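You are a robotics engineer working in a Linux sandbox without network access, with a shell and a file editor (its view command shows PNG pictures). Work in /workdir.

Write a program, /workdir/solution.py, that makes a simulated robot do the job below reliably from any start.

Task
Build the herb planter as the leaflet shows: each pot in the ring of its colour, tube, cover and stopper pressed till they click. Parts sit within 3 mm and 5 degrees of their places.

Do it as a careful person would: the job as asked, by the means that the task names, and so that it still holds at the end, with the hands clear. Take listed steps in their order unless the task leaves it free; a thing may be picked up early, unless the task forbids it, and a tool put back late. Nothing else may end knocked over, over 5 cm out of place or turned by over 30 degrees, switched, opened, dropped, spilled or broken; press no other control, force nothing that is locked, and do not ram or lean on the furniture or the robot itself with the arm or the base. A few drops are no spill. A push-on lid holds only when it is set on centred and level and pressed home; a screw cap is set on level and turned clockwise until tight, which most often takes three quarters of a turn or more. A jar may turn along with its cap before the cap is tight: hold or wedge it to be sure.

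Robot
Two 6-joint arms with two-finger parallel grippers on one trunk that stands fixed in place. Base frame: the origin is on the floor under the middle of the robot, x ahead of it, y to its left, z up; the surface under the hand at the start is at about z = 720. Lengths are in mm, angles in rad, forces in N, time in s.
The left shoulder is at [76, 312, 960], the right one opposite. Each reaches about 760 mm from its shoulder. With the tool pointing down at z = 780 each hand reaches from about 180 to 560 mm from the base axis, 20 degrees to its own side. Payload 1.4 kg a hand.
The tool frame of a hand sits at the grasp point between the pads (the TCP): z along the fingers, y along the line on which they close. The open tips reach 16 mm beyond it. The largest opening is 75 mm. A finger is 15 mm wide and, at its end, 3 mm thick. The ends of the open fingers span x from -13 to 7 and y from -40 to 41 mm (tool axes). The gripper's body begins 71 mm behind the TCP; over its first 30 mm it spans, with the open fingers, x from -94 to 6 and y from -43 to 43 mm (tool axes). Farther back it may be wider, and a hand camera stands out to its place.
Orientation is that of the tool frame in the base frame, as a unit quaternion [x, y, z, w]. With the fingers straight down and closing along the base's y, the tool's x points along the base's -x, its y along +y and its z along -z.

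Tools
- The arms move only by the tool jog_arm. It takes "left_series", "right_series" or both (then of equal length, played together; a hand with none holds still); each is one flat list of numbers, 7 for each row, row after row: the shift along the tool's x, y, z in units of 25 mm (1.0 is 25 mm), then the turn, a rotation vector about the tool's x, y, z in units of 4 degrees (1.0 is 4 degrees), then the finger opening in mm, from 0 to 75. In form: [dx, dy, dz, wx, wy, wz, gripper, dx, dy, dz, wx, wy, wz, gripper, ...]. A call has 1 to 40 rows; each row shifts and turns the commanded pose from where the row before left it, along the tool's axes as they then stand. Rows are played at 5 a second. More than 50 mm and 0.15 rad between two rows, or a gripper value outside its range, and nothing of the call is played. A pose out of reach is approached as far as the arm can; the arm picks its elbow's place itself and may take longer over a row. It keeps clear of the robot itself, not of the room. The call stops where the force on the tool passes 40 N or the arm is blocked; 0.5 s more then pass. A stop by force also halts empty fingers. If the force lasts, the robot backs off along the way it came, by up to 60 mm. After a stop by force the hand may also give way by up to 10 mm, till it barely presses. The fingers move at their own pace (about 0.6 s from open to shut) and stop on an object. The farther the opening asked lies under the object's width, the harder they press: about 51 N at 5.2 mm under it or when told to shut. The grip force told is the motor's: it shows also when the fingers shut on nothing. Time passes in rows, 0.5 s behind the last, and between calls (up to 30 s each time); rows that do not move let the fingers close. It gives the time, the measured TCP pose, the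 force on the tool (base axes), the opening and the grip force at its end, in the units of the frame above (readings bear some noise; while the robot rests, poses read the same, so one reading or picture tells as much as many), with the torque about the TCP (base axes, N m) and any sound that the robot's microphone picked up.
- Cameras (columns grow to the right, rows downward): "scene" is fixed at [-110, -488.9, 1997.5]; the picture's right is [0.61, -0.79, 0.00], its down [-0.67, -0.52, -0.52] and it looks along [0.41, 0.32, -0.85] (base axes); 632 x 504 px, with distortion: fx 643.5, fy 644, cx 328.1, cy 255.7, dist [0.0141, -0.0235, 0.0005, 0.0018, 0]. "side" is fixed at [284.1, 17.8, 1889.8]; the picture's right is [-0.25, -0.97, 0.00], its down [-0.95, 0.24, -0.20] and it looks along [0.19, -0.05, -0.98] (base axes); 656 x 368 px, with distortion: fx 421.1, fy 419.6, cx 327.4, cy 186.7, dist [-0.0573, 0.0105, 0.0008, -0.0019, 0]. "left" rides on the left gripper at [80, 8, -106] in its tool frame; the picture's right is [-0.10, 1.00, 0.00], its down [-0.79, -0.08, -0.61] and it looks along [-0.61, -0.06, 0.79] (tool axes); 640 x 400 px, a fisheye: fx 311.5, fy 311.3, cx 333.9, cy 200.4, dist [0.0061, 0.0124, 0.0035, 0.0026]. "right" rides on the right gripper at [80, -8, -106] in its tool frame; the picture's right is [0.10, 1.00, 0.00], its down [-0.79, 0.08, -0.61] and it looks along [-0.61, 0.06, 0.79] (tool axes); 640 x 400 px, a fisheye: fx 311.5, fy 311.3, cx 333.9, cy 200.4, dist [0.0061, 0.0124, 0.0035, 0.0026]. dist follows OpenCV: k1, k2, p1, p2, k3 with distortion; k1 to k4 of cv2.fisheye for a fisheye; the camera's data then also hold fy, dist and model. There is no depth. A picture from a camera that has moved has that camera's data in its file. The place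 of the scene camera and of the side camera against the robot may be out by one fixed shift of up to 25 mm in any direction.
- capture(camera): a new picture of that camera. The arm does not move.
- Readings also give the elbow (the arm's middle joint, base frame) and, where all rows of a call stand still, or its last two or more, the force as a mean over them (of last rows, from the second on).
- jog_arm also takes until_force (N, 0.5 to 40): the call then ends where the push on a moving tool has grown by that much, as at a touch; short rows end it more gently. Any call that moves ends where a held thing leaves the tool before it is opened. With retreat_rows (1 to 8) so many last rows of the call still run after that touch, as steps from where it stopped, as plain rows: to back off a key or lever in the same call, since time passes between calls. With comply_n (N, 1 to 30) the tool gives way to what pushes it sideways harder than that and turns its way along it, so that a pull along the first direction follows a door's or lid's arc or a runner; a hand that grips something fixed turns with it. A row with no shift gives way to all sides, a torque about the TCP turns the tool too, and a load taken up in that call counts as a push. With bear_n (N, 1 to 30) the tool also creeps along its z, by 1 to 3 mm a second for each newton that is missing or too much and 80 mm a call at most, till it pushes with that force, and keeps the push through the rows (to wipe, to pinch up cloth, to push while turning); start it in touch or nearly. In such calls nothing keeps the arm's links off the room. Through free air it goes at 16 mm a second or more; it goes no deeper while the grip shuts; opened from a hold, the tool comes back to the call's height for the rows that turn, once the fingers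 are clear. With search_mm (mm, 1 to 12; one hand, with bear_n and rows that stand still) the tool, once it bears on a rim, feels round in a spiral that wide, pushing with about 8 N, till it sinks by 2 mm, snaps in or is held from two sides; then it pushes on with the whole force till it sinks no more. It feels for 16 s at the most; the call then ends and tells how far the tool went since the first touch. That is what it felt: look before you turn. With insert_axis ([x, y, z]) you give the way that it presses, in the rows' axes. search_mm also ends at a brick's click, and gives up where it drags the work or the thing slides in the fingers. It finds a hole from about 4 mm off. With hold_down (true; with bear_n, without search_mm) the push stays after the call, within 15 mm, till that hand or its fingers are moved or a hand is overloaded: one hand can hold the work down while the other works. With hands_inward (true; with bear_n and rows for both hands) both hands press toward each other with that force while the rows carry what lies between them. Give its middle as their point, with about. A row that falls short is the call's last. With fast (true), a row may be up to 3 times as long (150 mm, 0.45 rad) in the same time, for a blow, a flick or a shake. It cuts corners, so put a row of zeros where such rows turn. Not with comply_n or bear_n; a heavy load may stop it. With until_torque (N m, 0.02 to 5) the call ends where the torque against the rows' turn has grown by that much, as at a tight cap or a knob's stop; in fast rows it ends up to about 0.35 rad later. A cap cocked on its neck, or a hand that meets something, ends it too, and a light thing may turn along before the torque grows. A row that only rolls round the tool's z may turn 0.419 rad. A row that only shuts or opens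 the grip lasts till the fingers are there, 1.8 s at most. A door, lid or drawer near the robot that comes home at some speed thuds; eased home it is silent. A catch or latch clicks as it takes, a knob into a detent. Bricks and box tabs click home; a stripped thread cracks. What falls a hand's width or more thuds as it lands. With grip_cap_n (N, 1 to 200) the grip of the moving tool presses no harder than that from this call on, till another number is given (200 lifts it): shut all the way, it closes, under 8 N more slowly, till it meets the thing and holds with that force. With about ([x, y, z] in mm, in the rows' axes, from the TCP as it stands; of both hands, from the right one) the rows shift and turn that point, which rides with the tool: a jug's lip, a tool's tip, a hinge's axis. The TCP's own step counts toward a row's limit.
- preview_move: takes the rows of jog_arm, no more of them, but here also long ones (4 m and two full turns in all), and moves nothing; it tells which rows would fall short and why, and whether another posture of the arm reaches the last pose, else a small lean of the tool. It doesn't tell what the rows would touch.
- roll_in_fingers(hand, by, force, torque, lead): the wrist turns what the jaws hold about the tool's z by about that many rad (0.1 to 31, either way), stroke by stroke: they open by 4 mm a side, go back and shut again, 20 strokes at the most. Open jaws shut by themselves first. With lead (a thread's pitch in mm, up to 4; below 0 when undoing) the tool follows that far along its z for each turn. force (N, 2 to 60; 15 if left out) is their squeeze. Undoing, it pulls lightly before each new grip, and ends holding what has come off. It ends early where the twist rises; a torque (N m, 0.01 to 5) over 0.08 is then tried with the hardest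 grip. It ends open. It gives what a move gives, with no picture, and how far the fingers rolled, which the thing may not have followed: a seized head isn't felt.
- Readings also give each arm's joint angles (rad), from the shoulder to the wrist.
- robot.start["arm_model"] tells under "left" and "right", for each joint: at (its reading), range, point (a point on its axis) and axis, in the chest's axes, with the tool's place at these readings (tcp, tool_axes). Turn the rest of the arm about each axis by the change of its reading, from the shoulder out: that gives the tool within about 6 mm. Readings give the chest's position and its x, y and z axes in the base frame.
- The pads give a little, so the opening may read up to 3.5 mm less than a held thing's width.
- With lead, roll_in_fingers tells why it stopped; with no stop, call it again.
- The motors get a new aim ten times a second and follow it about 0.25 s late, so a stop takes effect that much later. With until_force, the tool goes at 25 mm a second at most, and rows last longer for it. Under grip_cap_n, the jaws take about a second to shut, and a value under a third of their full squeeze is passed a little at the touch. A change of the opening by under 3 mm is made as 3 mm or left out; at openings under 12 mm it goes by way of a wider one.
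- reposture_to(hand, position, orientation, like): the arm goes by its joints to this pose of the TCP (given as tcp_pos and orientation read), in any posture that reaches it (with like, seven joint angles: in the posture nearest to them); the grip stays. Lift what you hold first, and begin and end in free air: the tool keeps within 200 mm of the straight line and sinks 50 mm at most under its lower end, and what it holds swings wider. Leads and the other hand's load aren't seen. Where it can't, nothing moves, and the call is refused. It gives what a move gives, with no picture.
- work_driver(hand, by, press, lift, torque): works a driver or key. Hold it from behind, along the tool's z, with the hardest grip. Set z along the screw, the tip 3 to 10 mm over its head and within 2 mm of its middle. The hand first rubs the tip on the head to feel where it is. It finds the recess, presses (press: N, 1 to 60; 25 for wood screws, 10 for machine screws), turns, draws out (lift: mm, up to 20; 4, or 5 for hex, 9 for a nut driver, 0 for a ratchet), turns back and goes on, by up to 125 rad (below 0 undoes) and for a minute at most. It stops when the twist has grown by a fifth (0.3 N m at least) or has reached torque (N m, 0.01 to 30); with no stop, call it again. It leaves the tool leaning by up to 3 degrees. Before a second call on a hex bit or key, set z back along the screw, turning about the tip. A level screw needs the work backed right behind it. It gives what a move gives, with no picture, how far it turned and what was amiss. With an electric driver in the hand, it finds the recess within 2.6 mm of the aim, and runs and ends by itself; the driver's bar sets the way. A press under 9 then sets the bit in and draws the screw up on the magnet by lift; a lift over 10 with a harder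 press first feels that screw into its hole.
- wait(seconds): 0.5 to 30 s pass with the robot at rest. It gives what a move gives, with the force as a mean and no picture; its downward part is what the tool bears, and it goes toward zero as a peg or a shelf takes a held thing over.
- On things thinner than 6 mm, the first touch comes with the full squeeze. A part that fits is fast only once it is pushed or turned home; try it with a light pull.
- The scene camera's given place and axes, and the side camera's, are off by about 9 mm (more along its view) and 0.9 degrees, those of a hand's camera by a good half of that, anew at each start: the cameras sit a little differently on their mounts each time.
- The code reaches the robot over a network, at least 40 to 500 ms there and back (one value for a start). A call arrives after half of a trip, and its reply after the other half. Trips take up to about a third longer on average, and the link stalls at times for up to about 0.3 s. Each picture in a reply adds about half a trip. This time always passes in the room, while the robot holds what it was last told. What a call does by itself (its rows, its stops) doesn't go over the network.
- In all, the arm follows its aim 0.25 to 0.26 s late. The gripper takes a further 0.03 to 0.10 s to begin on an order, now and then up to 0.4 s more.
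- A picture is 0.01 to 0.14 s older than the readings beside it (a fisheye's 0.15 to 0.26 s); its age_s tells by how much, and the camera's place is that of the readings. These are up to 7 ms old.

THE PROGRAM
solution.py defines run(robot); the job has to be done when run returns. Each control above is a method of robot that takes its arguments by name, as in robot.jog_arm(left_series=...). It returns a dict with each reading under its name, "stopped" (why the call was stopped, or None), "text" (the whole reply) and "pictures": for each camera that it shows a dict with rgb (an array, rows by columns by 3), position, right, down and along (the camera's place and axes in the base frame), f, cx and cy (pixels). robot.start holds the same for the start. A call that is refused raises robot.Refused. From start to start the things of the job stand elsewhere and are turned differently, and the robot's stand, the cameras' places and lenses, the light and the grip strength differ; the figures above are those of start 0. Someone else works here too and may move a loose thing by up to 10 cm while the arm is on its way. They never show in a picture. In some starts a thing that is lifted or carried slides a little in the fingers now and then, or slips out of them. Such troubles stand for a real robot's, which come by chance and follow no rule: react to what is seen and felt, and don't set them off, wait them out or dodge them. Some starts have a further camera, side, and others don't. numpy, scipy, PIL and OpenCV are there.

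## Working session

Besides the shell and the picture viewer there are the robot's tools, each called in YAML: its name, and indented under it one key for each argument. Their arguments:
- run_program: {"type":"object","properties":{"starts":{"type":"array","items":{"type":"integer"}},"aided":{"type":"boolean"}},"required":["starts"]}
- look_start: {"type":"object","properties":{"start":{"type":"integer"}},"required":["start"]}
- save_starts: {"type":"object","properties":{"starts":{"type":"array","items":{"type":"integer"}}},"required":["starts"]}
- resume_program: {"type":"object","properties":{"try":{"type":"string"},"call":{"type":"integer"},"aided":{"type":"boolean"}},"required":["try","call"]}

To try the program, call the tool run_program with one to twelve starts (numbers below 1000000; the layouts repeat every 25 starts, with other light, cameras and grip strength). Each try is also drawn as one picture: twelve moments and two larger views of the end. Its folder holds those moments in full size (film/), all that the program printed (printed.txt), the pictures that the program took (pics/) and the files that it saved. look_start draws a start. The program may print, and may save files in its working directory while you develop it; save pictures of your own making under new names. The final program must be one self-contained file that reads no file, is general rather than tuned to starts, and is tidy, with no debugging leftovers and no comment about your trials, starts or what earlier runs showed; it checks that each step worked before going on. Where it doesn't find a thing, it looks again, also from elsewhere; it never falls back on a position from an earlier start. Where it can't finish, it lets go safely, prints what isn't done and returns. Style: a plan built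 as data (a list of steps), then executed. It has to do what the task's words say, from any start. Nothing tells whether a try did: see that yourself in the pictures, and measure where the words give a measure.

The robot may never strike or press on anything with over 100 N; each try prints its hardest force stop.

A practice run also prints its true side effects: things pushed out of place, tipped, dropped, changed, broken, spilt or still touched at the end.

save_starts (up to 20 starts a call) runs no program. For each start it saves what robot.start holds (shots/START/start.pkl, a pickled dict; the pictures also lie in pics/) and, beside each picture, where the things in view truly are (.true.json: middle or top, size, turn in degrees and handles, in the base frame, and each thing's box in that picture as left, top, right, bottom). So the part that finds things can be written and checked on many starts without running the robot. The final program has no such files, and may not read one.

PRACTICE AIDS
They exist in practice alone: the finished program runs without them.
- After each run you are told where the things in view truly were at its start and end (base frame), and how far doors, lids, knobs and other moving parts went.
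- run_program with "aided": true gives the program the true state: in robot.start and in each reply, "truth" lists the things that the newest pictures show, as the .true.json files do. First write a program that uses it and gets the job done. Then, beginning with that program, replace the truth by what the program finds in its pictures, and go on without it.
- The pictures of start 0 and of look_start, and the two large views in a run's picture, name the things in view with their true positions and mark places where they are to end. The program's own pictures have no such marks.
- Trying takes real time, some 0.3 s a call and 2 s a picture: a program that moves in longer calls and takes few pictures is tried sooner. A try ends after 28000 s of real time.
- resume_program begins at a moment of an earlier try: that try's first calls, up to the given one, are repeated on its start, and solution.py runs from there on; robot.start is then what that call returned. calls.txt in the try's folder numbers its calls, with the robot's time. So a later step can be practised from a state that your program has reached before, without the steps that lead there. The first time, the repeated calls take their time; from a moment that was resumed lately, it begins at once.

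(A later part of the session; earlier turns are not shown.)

run_program:
  starts: [0,1,5,7]
  aided: true

```text
start 0: the program ran to its end; ended at 435 s after 324 calls; force stops 0; side effects: none; picture: runs/021_start0/film.png
truly, at the start (base frame, mm): teal planter middle [594.0, -75.0, 755.0], turned -95.0 degrees; planter deck middle [403.0, -327.0, 751.0], turned -91.0 degrees; basil pot middle [580.0, 196.0, 778.0], turned 60.0 degrees; purple basil pot middle [450.0, 159.0, 777.0], turned -12.0 degrees; oregano pot middle [486.0, 312.0, 776.0], turned -16.0 degrees; level float middle [591.0, -370.0, 779.0], turned -90.0 degrees; gauge tube middle [498.0, -276.0, 745.0], turned -33.0 degrees; gauge cover middle [543.0, -402.0, 747.0], turned 162.0 degrees; filler stopper middle [342.0, 112.0, 741.0], turned 136.0 degrees; red towel middle [549.0, 502.0, 742.0], its own corners [[506.0, 397.0, 746.0], [638.0, 437.0, 723.0], [559.0, 464.0, 780.0], [450.0, 609.0, 723.0]], 19% lying open; planter parts board middle [511.0, -359.0, 734.0], turned -90.0 degrees; herb pot board middle [488.0, 240.0, 725.0], turned -88.0 degrees
truly, at the end (base frame, mm): teal planter middle [374.0, -67.0, 755.0], turned -90.0 degrees; planter deck middle [374.0, -68.0, 803.0], turned -90.0 degrees; basil pot middle [580.0, 196.0, 778.0], turned 60.0 degrees; purple basil pot middle [450.0, 159.0, 777.0], turned -12.0 degrees; oregano pot middle [486.0, 312.0, 776.0], turned -16.0 degrees; level float middle [591.0, -370.0, 779.0], turned -90.0 degrees; gauge tube middle [498.0, -276.0, 745.0], turned -33.0 degrees; gauge cover middle [542.0, -405.0, 747.0], turned -109.0 degrees; filler stopper middle [342.0, 112.0, 741.0], turned 136.0 degrees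; planter parts board middle [511.0, -359.0, 734.0], turned -90.0 degrees; herb pot board middle [488.0, 240.0, 725.0], turned -88.0 degrees; red towel middle [549.0, 502.0, 742.0], its own corners [[506.0, 397.0, 746.0], [638.0, 437.0, 723.0], [559.0, 464.0, 780.0], [450.0, 609.0, 723.0]], 19% lying open
draw the planter near: the planter is not before the fingers
lay the deck into the planter: the deck does not go in
press the stopper in: there is no way to grip the stopper
press the stopper in: there is no way to grip the stopper
press the stopper in: there is no way to grip the stopper
press the stopper in: there is no way to grip the stopper
press the stopper in: there is no way to grip the stopper
press the stopper in: there is no way to grip the stopper
Not done: press the stopper in; press the tube in; stand the float in the tube; press the cover on; set the orange pot in its ring; set the purple pot in its ring; set the yellow pot in its ring

start 1: the program ran to its end; ended at 1939 s after 1498 calls; force stops 0; side effects: none; picture: runs/021_start1/film.png
truly, at the start (base frame, mm): teal planter middle [565.0, 50.0, 755.0], turned -90.0 degrees; planter deck middle [371.0, -239.0, 751.0], turned -88.0 degrees; basil pot middle [564.0, 235.0, 778.0], turned 58.0 degrees; purple basil pot middle [444.0, 236.0, 777.0], turned -131.0 degrees; oregano pot middle [319.0, 229.0, 776.0], turned 70.0 degrees; level float middle [532.0, -242.0, 779.0], turned -88.0 degrees; gauge tube middle [467.0, -208.0, 745.0], turned 160.0 degrees; gauge cover middle [493.0, -340.0, 747.0], turned -100.0 degrees; filler stopper middle [566.0, 305.0, 741.0], turned -83.0 degrees; herb pot board middle [457.0, 341.0, 725.0], turned -92.0 degrees; planter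 parts board middle [451.0, -236.0, 734.0], turned -88.0 degrees
truly, at the end (base frame, mm): teal planter middle [386.0, 32.0, 755.0], turned -85.0 degrees; planter deck middle [387.0, 40.0, 811.0], turned -90.0 degrees; basil pot middle [370.0, 88.0, 808.0], turned -45.0 degrees; purple basil pot middle [372.0, 21.0, 807.0], turned -152.0 degrees; oregano pot middle [372.0, -47.0, 806.0], turned -32.0 degrees; level float middle [408.0, 140.0, 798.0], turned -48.0 degrees; gauge tube middle [408.0, 140.0, 788.0], turned 62.0 degrees; gauge cover middle [408.0, 140.0, 846.0], turned 174.0 degrees; filler stopper middle [358.0, 140.0, 808.0], turned 69.0 degrees; herb pot board middle [457.0, 341.0, 725.0], turned -92.0 degrees; planter parts board middle [451.0, -236.0, 734.0], turned -88.0 degrees; red towel middle [499.0, 602.0, 742.0], its own corners [[456.0, 497.0, 746.0], [588.0, 537.0, 723.0], [509.0, 564.0, 780.0], [400.0, 709.0, 723.0]], 19% lying open
lay the deck into the planter: the deck does not go in
lay the deck into the planter: the deck does not go in
lay the deck into the planter: the deck does not go in
lay the deck into the planter: the deck does not go in
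lay the deck into the planter: the deck does not go in
The planter is built.

start 5: the program ran to its end; ended at 1021 s after 759 calls; force stops 0; side effects: none; picture: runs/021_start5/film.png
truly, at the start (base frame, mm): teal planter middle [546.0, -6.0, 755.0], turned -84.0 degrees; planter deck middle [368.0, -274.0, 751.0], turned -93.0 degrees; basil pot middle [568.0, 169.0, 778.0], turned 94.0 degrees; purple basil pot middle [309.0, 219.0, 777.0], turned 119.0 degrees; oregano pot middle [347.0, 360.0, 776.0], turned -122.0 degrees; level float middle [516.0, -329.0, 779.0], turned -89.0 degrees; gauge tube middle [616.0, -408.0, 740.0], turned -87.0 degrees; gauge cover middle [509.0, -402.0, 747.0], turned -55.0 degrees; filler stopper middle [539.0, 369.0, 741.0], turned -150.0 degrees; herb pot board middle [455.0, 290.0, 725.0], turned -90.0 degrees; planter parts board middle [436.0, -321.0, 734.0], turned -89.0 degrees; red towel middle [499.0, 552.0, 742.0], its own corners [[456.0, 447.0, 746.0], [588.0, 487.0, 723.0], [509.0, 514.0, 780.0], [400.0, 659.0, 723.0]], 19% lying open
truly, at the end (base frame, mm): teal planter middle [392.0, 14.0, 755.0], turned -91.0 degrees; planter deck middle [414.0, -261.0, 751.0], turned 96.0 degrees; basil pot middle [568.0, 169.0, 778.0], turned 94.0 degrees; purple basil pot middle [309.0, 219.0, 777.0], turned 119.0 degrees; oregano pot middle [347.0, 360.0, 776.0], turned -122.0 degrees; level float middle [516.0, -329.0, 779.0], turned -89.0 degrees; gauge tube middle [616.0, -408.0, 740.0], turned -87.0 degrees; gauge cover middle [509.0, -402.0, 747.0], turned -55.0 degrees; filler stopper middle [539.0, 369.0, 741.0], turned -150.0 degrees; planter parts board middle [436.0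, -321.0, 734.0], turned -89.0 degrees; herb pot board middle [455.0, 290.0, 725.0], turned -90.0 degrees; red towel middle [499.0, 552.0, 742.0], its own corners [[456.0, 447.0, 746.0], [588.0, 487.0, 723.0], [509.0, 514.0, 780.0], [400.0, 659.0, 723.0]], 19% lying open
lay the deck into the planter: the deck does not go in
lay the deck into the planter: the deck does not go in
lay the deck into the planter: the deck does not go in
lay the deck into the planter: the deck does not go in
lay the deck into the planter: the deck does not go in
lay the deck into the planter: the deck does not go in
Not done: lay the deck into the planter; press the stopper in; press the tube in; stand the float in the tube; press the cover on; set the orange pot in its ring; set the purple pot in its ring; set the yellow pot in its ring

start 7: the program ran to its end; ended at 591 s after 346 calls; force stops 0; side effects: none; picture: runs/021_start7/film.png
truly, at the start (base frame, mm): teal planter middle [515.0, -50.0, 755.0], turned -90.0 degrees; planter deck middle [290.0, -383.0, 751.0], turned -91.0 degrees; basil pot middle [526.0, 211.0, 778.0], turned -68.0 degrees; purple basil pot middle [393.0, 179.0, 777.0], turned -94.0 degrees; oregano pot middle [554.0, 131.0, 776.0], turned 97.0 degrees; level float middle [486.0, -364.0, 779.0], turned -91.0 degrees; gauge tube middle [388.0, -386.0, 745.0], turned 35.0 degrees; gauge cover middle [447.0, -297.0, 747.0], turned -96.0 degrees; filler stopper middle [382.0, 249.0, 741.0], turned -53.0 degrees; herb pot board middle [418.0, 233.0, 725.0], turned -89.0 degrees; planter parts board middle [406.0, -352.0, 734.0], turned -91.0 degrees
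truly, at the end (base frame, mm): teal planter middle [374.0, -50.0, 755.0], turned -90.0 degrees; planter deck middle [373.0, -61.0, 803.0], turned -90.0 degrees; basil pot middle [526.0, 211.0, 778.0], turned -68.0 degrees; purple basil pot middle [451.0, 144.0, 777.0], turned -92.0 degrees; oregano pot middle [554.0, 131.0, 776.0], turned 97.0 degrees; level float middle [486.0, -364.0, 779.0], turned -91.0 degrees; gauge tube middle [391.0, -386.0, 745.0], turned 31.0 degrees; gauge cover middle [444.0, -297.0, 747.0], turned -179.0 degrees; filler stopper middle [382.0, 249.0, 741.0], turned -53.0 degrees; planter parts board middle [406.0, -352.0, 734.0], turned -91.0 degrees; herb pot board middle [418.0, 233.0, 725.0], turned -89.0 degrees; red towel middle [449.0, 502.0, 742.0], its own corners [[406.0, 397.0, 746.0], [538.0, 437.0, 723.0], [459.0, 464.0, 780.0], [350.0, 610.0, 723.0]], 19% lying open
lay the deck into the planter: the right arm was stopped on its way
lay the deck into the planter: the deck does not go in
press the stopper in: there is no way to grip the stopper
press the stopper in: there is no way to grip the stopper
press the stopper in: there is no way to grip the stopper
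press the stopper in: there is no way to grip the stopper
press the stopper in: there is no way to grip the stopper
press the stopper in: there is no way to grip the stopper
Not done: press the stopper in; press the tube in; stand the float in the tube; press the cover on; set the orange pot in its ring; set the purple pot in its ring; set the yellow pot in its ring
```

```bash
cd /workdir && ls && wc -l src/*.py && ls runs | tail -12 && cat tr.sh
```

```text
__pycache__
ba1.py
ba2.py
ba3.py
ba4.py
ba5.py
build.py
cal.pkl
col.py
d1.py
d2.py
det.py
dev.py
ed.py
fing.pkl
fing.py
fl.py
gv.py
k0.py
k1.py
kin.py
lf.py
lib.py
pf.py
pics
prof.py
rec.py
rs.py
runs
sheet.py
shots
sn.py
sn2.py
solution.py
src
src_v1
st.py
start0
t1.py
t_job.py
t_s1.py
t_s2.py
t_show.py
t_survey.py
tab.py
th.py
tr.sh
tv.py
v
vis.py
   170 src/p1_geom.py
   255 src/p2_shapes.py
   162 src/p3_vision.py
   351 src/p4_scene.py
   155 src/p5_arm.py
   210 src/p6_plan.py
   279 src/p7_hands.py
   390 src/p8_job.py
    41 src/p9_run.py
  2013 total
016_start1
017_start0
018_start0
019_start0
020_start0
020_start1
020_start5
020_start7
021_start0
021_start1
021_start5
021_start7
#!/bin/bash
grep -v "\] chi\|candidate\|observe\|settle\|search.*True\|^ " /workdir/runs/$1/trace.txt | sed 's/np.float64(\(-\?[0-9]*\.[0-9][0-9]\)[0-9e-]*)/\1/g; s/\(\.[0-9][0-9]\)[0-9]\+/\1/g; s/  */ /g' | cut -c1-${2:-170}
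```

```bash
cd /workdir && cat src/p1_geom.py src/p2_shapes.py
```

```text
"""Build the herb planter of the leaflet with two soft arms and their hand cameras.

Lengths are in mm and angles in rad, unless a name says degrees.  A pose is a 4x4 matrix, a twist is
(shift, rotation vector).  PLAN at the end of the file lists the steps; run() executes them.
"""
import itertools
from collections import namedtuple
from functools import cached_property

import cv2
import numpy as np
from scipy.spatial import ConvexHull
from scipy.spatial.transform import Rotation

# ----------------------------------------------------------------------------------------------- geometry

DEG = np.pi / 180
X, Y, Z = np.eye(3)
DOWN = np.diag([-1.0, 1.0, -1.0, 1.0])
TABLE = 720.0


def trace(*words):
    pass


def rot(v):
    return cv2.Rodrigues(np.asarray(v, float).reshape(3))[0]


def pose(p=(0, 0, 0), R=None):
    T = np.eye(4)
    T[:3, 3] = p
    if R is not None:
        T[:3, :3] = R
    return T


def shift(x=0.0, y=0.0, z=0.0):
    return pose((x, y, z))


def turn(axis, angle):
    return pose(R=rot(axis * angle))


def inv(T):
    return pose(-T[:3, :3].T @ T[:3, 3], T[:3, :3].T)


def apply(T, points):
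    return np.asarray(points) @ T[:3, :3].T + T[:3, 3]


def norm(v):
    return np.sqrt(np.sum(np.square(v), axis=-1))


def unit(v):
    return np.asarray(v) / (norm(v)[..., None] + 1e-12)


def twist(x):
    return pose(x[:3], rot(x[3:]))


def untwist(T):
    return np.r_[T[:3, 3], Rotation.from_matrix(T[:3, :3]).as_rotvec()]


def adjoint(T):
    """Matrix that takes a twist given in the frame T into the frame that T is given in."""
    A = np.zeros((6, 6))
    A[:3, :3] = A[3:, 3:] = T[:3, :3]
    A[:3, 3:] = np.cross(T[:3, 3], T[:3, :3].T).T
    return A


def spread(mm, degrees, frame=None):
    """Covariance of a twist, from standard deviations along and about the axes of a frame."""
    C = np.diag(np.r_[np.ones(3) * mm, np.ones(3) * degrees * DEG] ** 2)
    return C if frame is None else adjoint(frame) @ C @ adjoint(frame).T


def angle_between(a, b):
    return float(np.arccos(np.clip(unit(a) @ unit(b), -1, 1)))


def wrap(angle):
    return (angle + np.pi) % (2 * np.pi) - np.pi


def yaw_of(T):
    return float(np.arctan2(T[1, 0], T[0, 0]))


def spun_like(T, model):
    """The pose T, spun about its own z till it is nearest to a model pose."""
    R = T[:3, :3].T @ model[:3, :3]
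    return T @ turn(Z, np.arctan2(R[1, 0] - R[0, 1], R[0, 0] + R[1, 1]))


def ramp(x, low, high):
    return np.clip((x - low) / (high - low), 0, 1)


def tool_pose(point, heading, lean):
    """Tool at a point, its fingers leaning from straight down toward a heading."""
    return pose(point) @ turn(Z, heading) @ turn(Y, -lean) @ DOWN


# --------------------------------------------------------------------------------------------- kinematics

SIDE = {"left": 1, "right": -1}
LINKS = (((60, 300, 960), Z), ((20, 0, 0), Y), ((0, 0, 264), Y), ((245, 0, 60), Y), ((0, 0, -74), X), ((0, 0, 0), Z))
FLANGE = shift(-44, 0, -166.3) @ DOWN
JOINT_LOW = np.array([-2.0, -1.535, 0.035 - np.pi / 2, -1.535 - np.pi / 2, -1.535, -2.059])
JOINT_HIGH = np.array([2.0, 2.059, 3.054 - np.pi / 2, 1.535 - np.pi / 2, 1.535, 2.059])


def joints_from_reading(side, q):
    return np.array([-side * q[0], q[1], q[3] - np.pi / 2, q[4] - np.pi / 2, side * (q[5] - np.pi / 2), side * q[6]])


def reading_from_joints(side, q):
    return [-side * q[0], q[1], 0.0, q[2] + np.pi / 2, q[3] + np.pi / 2, side * q[4] + np.pi / 2, side * q[5]]


def link_frames(side, q):
    T, frames = np.eye(4), []
    for ((x, y, z), axis), angle in zip(LINKS, q):
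        T = T @ pose((x, y * side, z), rot(axis * angle))
        frames.append(T)
    return frames


def forward(side, q):
    return link_frames(side, q)[-1] @ FLANGE


def joint_twists(side, q):
    """Base-frame twist of each joint, one to a column."""
    frames = link_frames(side, q)
    axes = np.array([T[:3, :3] @ axis for T, (_, axis) in zip(frames, LINKS)])
    return np.vstack([np.cross([T[:3, 3] for T in frames], axes).T, axes.T])


def inverse(side, T):
    """Joint angles for a tool pose or a stack of them; NaN where the arm is too short."""
    R = T[..., :3, :3]
    wrist = T[..., :3, 3] - 166.3 * R[..., 2] - 44 * R[..., 0] - [60, 300 * side, 960]
    base = np.arctan2(wrist[..., 1], wrist[..., 0])
    c, s = np.cos(base)[..., None], np.sin(base)[..., None]
    radial, across = c * R[..., 0, :] + s * R[..., 1, :], c * R[..., 1, :] - s * R[..., 0, :]
    pitch = np.arctan2(-radial[..., 2], -R[..., 2, 2])
    r = norm(wrist[..., :2]) - 20 + 74 * np.sin(pitch)
    z = wrist[..., 2] + 74 * np.cos(pitch)
    upper, lower, span = 264, np.hypot(245, 60), np.hypot(r, z)
    span = np.where((span > 120) & (span < upper + lower - 1), span, np.nan)
    shoulder = np.arctan2(r, z) - np.arccos((upper**2 + span**2 - lower**2) / (2 * upper * span))
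    elbow = np.pi - np.arccos((upper**2 + lower**2 - span**2) / (2 * upper * lower)) - np.arctan2(245, 60)
    return np.stack([base, shoulder, elbow, pitch - shoulder - elbow, np.arcsin(np.clip(across[..., 2], -1, 1)),
                     np.arctan2(-across[..., 0], across[..., 1])], -1)


def joint_margin(q):
    """Angle left to the nearest joint limit; negative for a pose out of reach."""
    return np.nan_to_num(np.minimum(q - JOINT_LOW, JOINT_HIGH - q).min(-1), nan=-1.0)


# ------------------------------------------------------------------------------------------------- shapes

# Hue, its half width (degrees), saturation range and brightness range (relative to the gripper's grey).
COLOURS = {
    "teal": (164, 24, 0.07, 9, 0.1, 99), "blue": (137, 16, 0.33, 9, 0.3, 99), "purple": (70, 34, 0.18, 9, 0.2, 99),
    "orange": (-32, 18, 0.42, 9, 0.2, 99), "yellow": (-80, 18, 0.45, 9, 0.2, 99), "wood": (-53, 28, 0.12, 1.1, 0.3, 99),
    "red": (3, 20, 0.40, 9, 0.2, 99), "slate": (125, 80, 0.04, 0.42, 0.2, 2.2), "white": (0, 360, -1, 0.26, 1.7, 99),
    "grey": (0, 360, -1, 0.40, 0.1, 1.9),
}
COLOUR_INDEX = {name: i for i, name in enumerate(COLOURS)}
COLOUR_TABLE = np.array(list(COLOURS.values()), np.float32)
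SHADED_TABLE = COLOUR_TABLE * np.array([1, 1.3, 0.6, 1.2, 0.4, 1], np.float32)

# Columns of an edge table: point, tangent, direction away from the coloured side, normals of the two faces
# that meet there (the same one twice for a mark on a face), colour index.
POINT, TANGENT, OUT, FACE, OTHER, COLOUR = (*(slice(i, i + 3) for i in range(0, 15, 3)), 15)


def edge_table(points, tangent, out, face, other, colour):
    table = np.empty((len(points), 16))
    for column, value in zip((POINT, TANGENT, OUT, FACE, OTHER), (points, tangent, out, face, other)):
        table[:, column] = value
    table[:, COLOUR] = COLOUR_INDEX[colour]
    return table


def along(a, b, step):
    a, b = np.asarray(a, float), np.asarray(b, float)
    n = max(1, int(norm(b - a) / step))
    return a + (np.arange(n)[:, None] + 0.5) / n * (b - a)


def straight_edge(a, b, face, other, colour, step, out=None):
    out = unit(np.add(face, other)) if out is None else out
    return edge_table(along(a, b, step), unit(np.subtract(b, a)), out, face, other, colour)


def round_edge(centre, radius, out, face, other, colour, step):
    """Circle about z; the three directions are given as (radial, axial)."""
    a = np.linspace(0, 2 * np.pi, max(12, int(2 * np.pi * radius / step)), endpoint=False)
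    radial = np.stack([np.cos(a), np.sin(a), 0 * a], 1)
    directions = [radial * r + Z * z for r, z in (out, face, other)]
    return edge_table(centre + radius * radial, np.cross(Z, radial), *directions, colour)


def box(xs, ys, zs):
    return np.array(list(itertools.product(xs, ys, zs)), float)


def box_edges(xs, ys, zs, colour, step):
    corners = box(xs, ys, zs)
    edges = []
    for a, b in itertools.combinations(corners, 2):
        if np.count_nonzero(a != b) == 1:
            faces = np.diag(np.sign(a - corners.mean(0)))[a == b]
            edges.append(straight_edge(a, b, *faces, colour, step))
    return edges


def frustum(z0, r0, z1, r1, sides=16):
    a = np.linspace(0, 2 * np.pi, sides, endpoint=False)
    return np.vstack([np.stack([r * np.cos(a), r * np.sin(a), z + 0 * a], 1) for z, r in ((z0, r0), (z1, r1))])


class Shape:
    """A union of convex pieces, with the edges that a camera can see on it.

    The key (colour, point, radius) is a patch by which to spot it.  Each rest (pose, yaws) is a way in which it
    can stand or lie on the plane z = 0, with the turns about the vertical that look different.
    """

    def __init__(self, pieces, edges=(), key=None, rests=()):
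        self.key, self.rests = key, rests
        self.edges = np.vstack(edges) if len(edges) else np.empty((0, 16))
        self.pieces = pieces
        self.corners = np.vstack(pieces)
        self.centre = (self.corners.min(0) + self.corners.max(0)) / 2
        self.radius = norm(self.corners - self.centre).max()
        planes = [np.unique(ConvexHull(piece).equations.round(5), axis=0) for piece in pieces]
        self.planes = np.array([np.resize(p, (max(map(len, planes)), 4)) for p in planes])

    def surface(self, step):
        """Points on the surface, about a step apart."""
        points = [self.corners]
        for piece in self.pieces:
            for a, b, c in piece[ConvexHull(piece).simplices]:
                n = int(max(norm(b - a), norm(c - a), norm(c - b)) / step * 1.5) + 1
                points.append([a + (b - a) * i / n + (c - a) * j / n for i in range(n + 1) for j in range(n + 1 - i)])
        points = np.vstack(points)
        return points[np.unique(np.round(points / step), axis=0, return_index=True)[1]]

    @cached_property
    def points(self):
        return self.surface(max(6, self.radius / 9))

    def distance(self, points):
        heights = points @ self.planes[..., :3].reshape(-1, 3).T + self.planes[..., 3].ravel()
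        return heights.reshape(*points.shape[:-1], *self.planes.shape[:2]).max(-1).min(-1)

    def first_hit(self, eye, points, grow=0.0):
        """Fraction of the way from the eye to each point at which the ray enters the shape."""
        normals = self.planes[..., :3]
        rate = ((points - eye) @ normals.reshape(-1, 3).T).reshape(len(points), *normals.shape[:2]) + 1e-9
        t = (grow - normals @ eye - self.planes[..., 3]) / rate
        enter, leave = np.where(rate < 0, t, 0).max(-1), np.where(rate > 0, t, np.inf).min(-1)
        return np.where(enter < leave, enter, np.inf).min(-1)

    def outline(self, eye):
        view = unit(eye - self.edges[:, POINT])
        a, b = (np.sum(view * self.edges[:, column], 1) for column in (FACE, OTHER))
        return self.edges[np.where(a == b, a > 0.25, a * b < 0)]

    def unhidden_outline(self, eye):
        edges = self.outline(eye)
        hit = self.first_hit(eye, edges[:, POINT] + edges[:, OUT])
        mark = np.all(edges[:, FACE] == edges[:, OTHER], 1)
        return edges[np.where(mark, hit > 0.97, np.isinf(hit))]


class Lathe(Shape):
    """A round part: a profile of (height, radius, colour of the stretch above) about z."""

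    def __init__(self, profile, key, extra_pieces=(), extra_edges=(), step=2.0, stands_on_top=False):
        self.height = profile[-1][0]
        ring = np.array([(0, 0)] + [(r, z) for z, r, _ in profile] + [(0, self.height)], float)
        normals = unit(np.diff(ring, axis=0)[:, ::-1] * [1, -1])
        pieces, edges, walls = list(extra_pieces), list(extra_edges), []
        for i, (z, r, tint) in enumerate(profile):
            below, above = normals[i], normals[i + 1]
            bend = below[0] * above[1] - below[1] * above[0]
            if bend > 0.1:
                edges.append(round_edge(Z * z, r, unit(below + above), below, above, tint, step))
            if i + 1 < len(profile) and profile[i + 1][0] > z:
                z1, r1, _ = profile[i + 1]
                pieces.append(frustum(z, r, z1, r1))
                if z1 - z > 2.5:
                    walls += [(*p, *above, COLOUR_INDEX[tint]) for p in along((r, z), (r1, z1), step)]
        self.walls = np.array(walls * 2)
        self.sides = np.repeat([1, -1], len(walls))
        rests = [(np.eye(4), [0.0])] + [(shift(z=self.height) @ turn(Y, np.pi), [0.0])] * stands_on_top
        hull = ConvexHull(ring)
        for ends, (nr, nz, offset) in zip(hull.simplices, hull.equations):
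            if nr > 0.5 and np.ptp(ring[ends, 1]) > 0.4 * self.height:
                rests.append((shift(z=-offset) @ turn(Y, np.arctan2(nr, -nz)), np.arange(0, 360, 10) * DEG))
        super().__init__(pieces, edges, key, rests)

    def outline(self, eye):
        r, z, nr, nz, colour = self.walls.T
        cosine = (r - nz * (eye[2] - z) / nr) / (norm(eye[:2]) + 1e-6)
        a = np.arctan2(eye[1], eye[0]) + self.sides * np.arccos(np.clip(cosine, -1, 1))
        c, s = np.cos(a), np.sin(a)
        n = np.stack([nr * c, nr * s, nz], 1)
        walls = np.column_stack([r * c, r * s, z, -nz * c, -nz * s, nr, n, n, -n, colour])
        return np.vstack([super().outline(eye), walls[np.abs(cosine) < 0.98]])


DECK_THICKNESS, DECK_LIP = 16.0, 8.0
PLANTER_HEIGHT = 70.0
RINGS = {"orange": (-48, -16), "purple": (19, -16), "yellow": (86, -16)}
TUBE_HOLE, STOPPER_HOLE = (-100, 22), (-100, -28)


def deck_shape():
    edges = []
    for colour, (x, y) in RINGS.items():
        edges.append(round_edge((x, y, 0), 31, (1, 0), (0, 1), (0, 1), colour, 5))
        edges.append(round_edge((x, y, 0), 23.5, (-1, 0), (0, 1), (0, 1), colour, 5))
    for (x, y), radius in ((TUBE_HOLE, 13.3), (STOPPER_HOLE, 10.3)):
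        edges.append(round_edge((x, y, 0), radius, (-1, 0), (0, 1), (0, 1), "wood", 3))
    corners = np.array([(-125, -58, 0), (125, -58, 0), (125, 58, 0), (-125, 58, 0)], float)
    for a, b in zip(corners, np.roll(corners, -1, 0)):
        out = np.cross(unit(b - a), Z)
        edges.append(straight_edge(a, b, Z, out, "wood", 7))
    plate, rail = box((-125, 125), (-58, 58), (DECK_LIP - DECK_THICKNESS, 0)), box((-78, 120), (40, 54), (0, 26.5))
    lip = box((-118, 118), (-51, 51), (-DECK_THICKNESS, 0))
    return Shape([plate, rail, lip], edges, ("purple", (*RINGS["purple"], 0), 31),
                 [(shift(z=DECK_THICKNESS), np.arange(0, 360, 4) * DEG)])


def planter_shape():
    xs, ys, zs = (-125, 125), (-58, 58), (0, PLANTER_HEIGHT)
    walls = [box(xs, (s * 52, s * 58), zs) for s in (1, -1)] + [box((s * 119, s * 125), ys, zs) for s in (1, -1)]
    return Shape(walls + [box(xs, ys, (0, 3))], box_edges(xs, ys, zs, "teal", 6), ("teal", (0, 0, 50), 50),
                 [(np.eye(4), np.arange(-178, 2, 4) * DEG)])


def board_shape():
    size = (-135, 135), (-160, 160), (0, 10)
    return Shape([box(*size)], box_edges(*size, "slate", 10), ("slate", (0, 0, 10), 130),
                 [(np.eye(4), np.arange(-132, -45, 3) * DEG)])


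def pot_shape(colour):
    profile = [(0, 19, colour), (42, 23, colour), (42, 27, colour), (60.3, 27, colour)]
    plant = [frustum(60, 12, 76, 22, 8), frustum(76, 22, 94, 16, 8)]
    soil = round_edge(Z * 60.3, 23.9, (-1, 0), (0, 1), (0, 1), colour, 4)
    return Lathe(profile, (colour, (0, 0, 30), 22), plant, [soil], step=3)


def tube_shape():
    profile = [(0, 11), (2.2, 13), (60, 13), (60, 16), (75, 16), (75, 13), (85, 13), (86, 12)]
    return Lathe([(z, r, "white") for z, r in profile], ("white", (0, 0, 43), 13))


def cover_shape():
    profile = [(0, 17, "white"), (0.8, 17, "blue"), (10.5, 17, "white"), (45, 17, "white"), (49, 14, "white")]
    band = [round_edge(Z * z, 17, (0, out), (1, 0), (1, 0), "blue", 2) for z, out in ((0.8, -1), (10.5, 1))]
    return Lathe(profile, ("blue", (0, 0, 6), 16), extra_edges=band, stands_on_top=True)


def stopper_shape():
    profile = [(0, 8.7), (1.3, 10), (9.3, 10), (9.3, 13.5), (21, 13.5), (23, 11)]
    return Lathe([(z, r, "blue") for z, r in profile], ("blue", (0, 0, 14), 11), stands_on_top=True)


def float_shape():
    cork = [(0, 7.7, "wood"), (0.8, 8.5, "wood"), (35.3, 8.5, "wood"), (38, 6, "wood")]
    profile = cork + [(38, 3, "red"), (84, 3, "red"), (84, 7, "red"), (96.5, 7, "red"), (98, 5.5, "red")]
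    return Lathe(profile, ("red", (0, 0, 91), 7))


def cups_shape():
    """The two low holders that stand on the parts board, in its frame."""
    return Shape([apply(shift(x, 80), frustum(10, radius, 28, radius)) for x, radius in ((0, 13), (93, 19))])


def finger_pieces(side):
    """One finger, with the middle of its pad at the origin and its back toward side * y."""
    levels = [(16, -6, 5.2, 0, 2.7), (-13.5, -31, 7.3, 0.7, 6.4), (-43, -56, 8, 2.3, 18), (-57, -68, 8, 3, 18)]
    slabs = [box((x0, x1), (side * y0, side * y1), (z,)) for z, x0, x1, y0, y1 in levels]
    return [np.vstack(pair) for pair in zip(slabs, slabs[1:])]


def open_fingers_shape(opening):
    """The edges that a hand camera sees of its own open fingers."""
    outer = [(5.24, 2.74, 16.13), (7.24, 6.33, -13.49), (8.13, 17.83, -43.2)]
    inner = [(4.77, 0.11, 15.96), (-5.75, 0.07, 15.96), (-18.34, 0.0, 1.28), (-42.29, 1.39, -27.0)]
    edges = []
    for side in (1, -1):
        for line, out, step in ((outer, Y * side, 2.5), (inner, -Y * side, 2.5), ([inner[0], outer[0]], Z, 0.7)):
            line = (np.array(line) + Y * opening / 2) * [1, side, 1]
            edges += [straight_edge(a, b, X, -X, "grey", step, out)[1:-1] for a, b in zip(line, line[1:])]
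    shape = Shape([box((-1, 1), (-1, 1), (-1, 1))], edges)
    shape.unhidden_outline = lambda eye: shape.edges
    return shape


FINGERS = {side: Shape(finger_pieces(side)) for side in (1, -1)}
PALM = Shape([box((-10, 9), (-43, 43), (-72, -50)), box((-94, -60), (-43, 43), (-72, -45)),
              box((-94, 8), (-43, 43), (-82, -60)), apply(shift(-44), frustum(-200, 33, -80, 33, 8))])
CAMERA_MOUNT = Shape([box((64, 104), (-24, 24), (-136, -92)), box((-20, 80), (-20, 20), (-140, -112))])

FOREARM = Shape([np.vstack([box((-35, 35), (-38, 38), (-35, 35)), box((215, 275), (-35, 35), (30, 90))])])
WRIST = Shape([box((-35, 35), (-38, 38), (-105, 30))])
```

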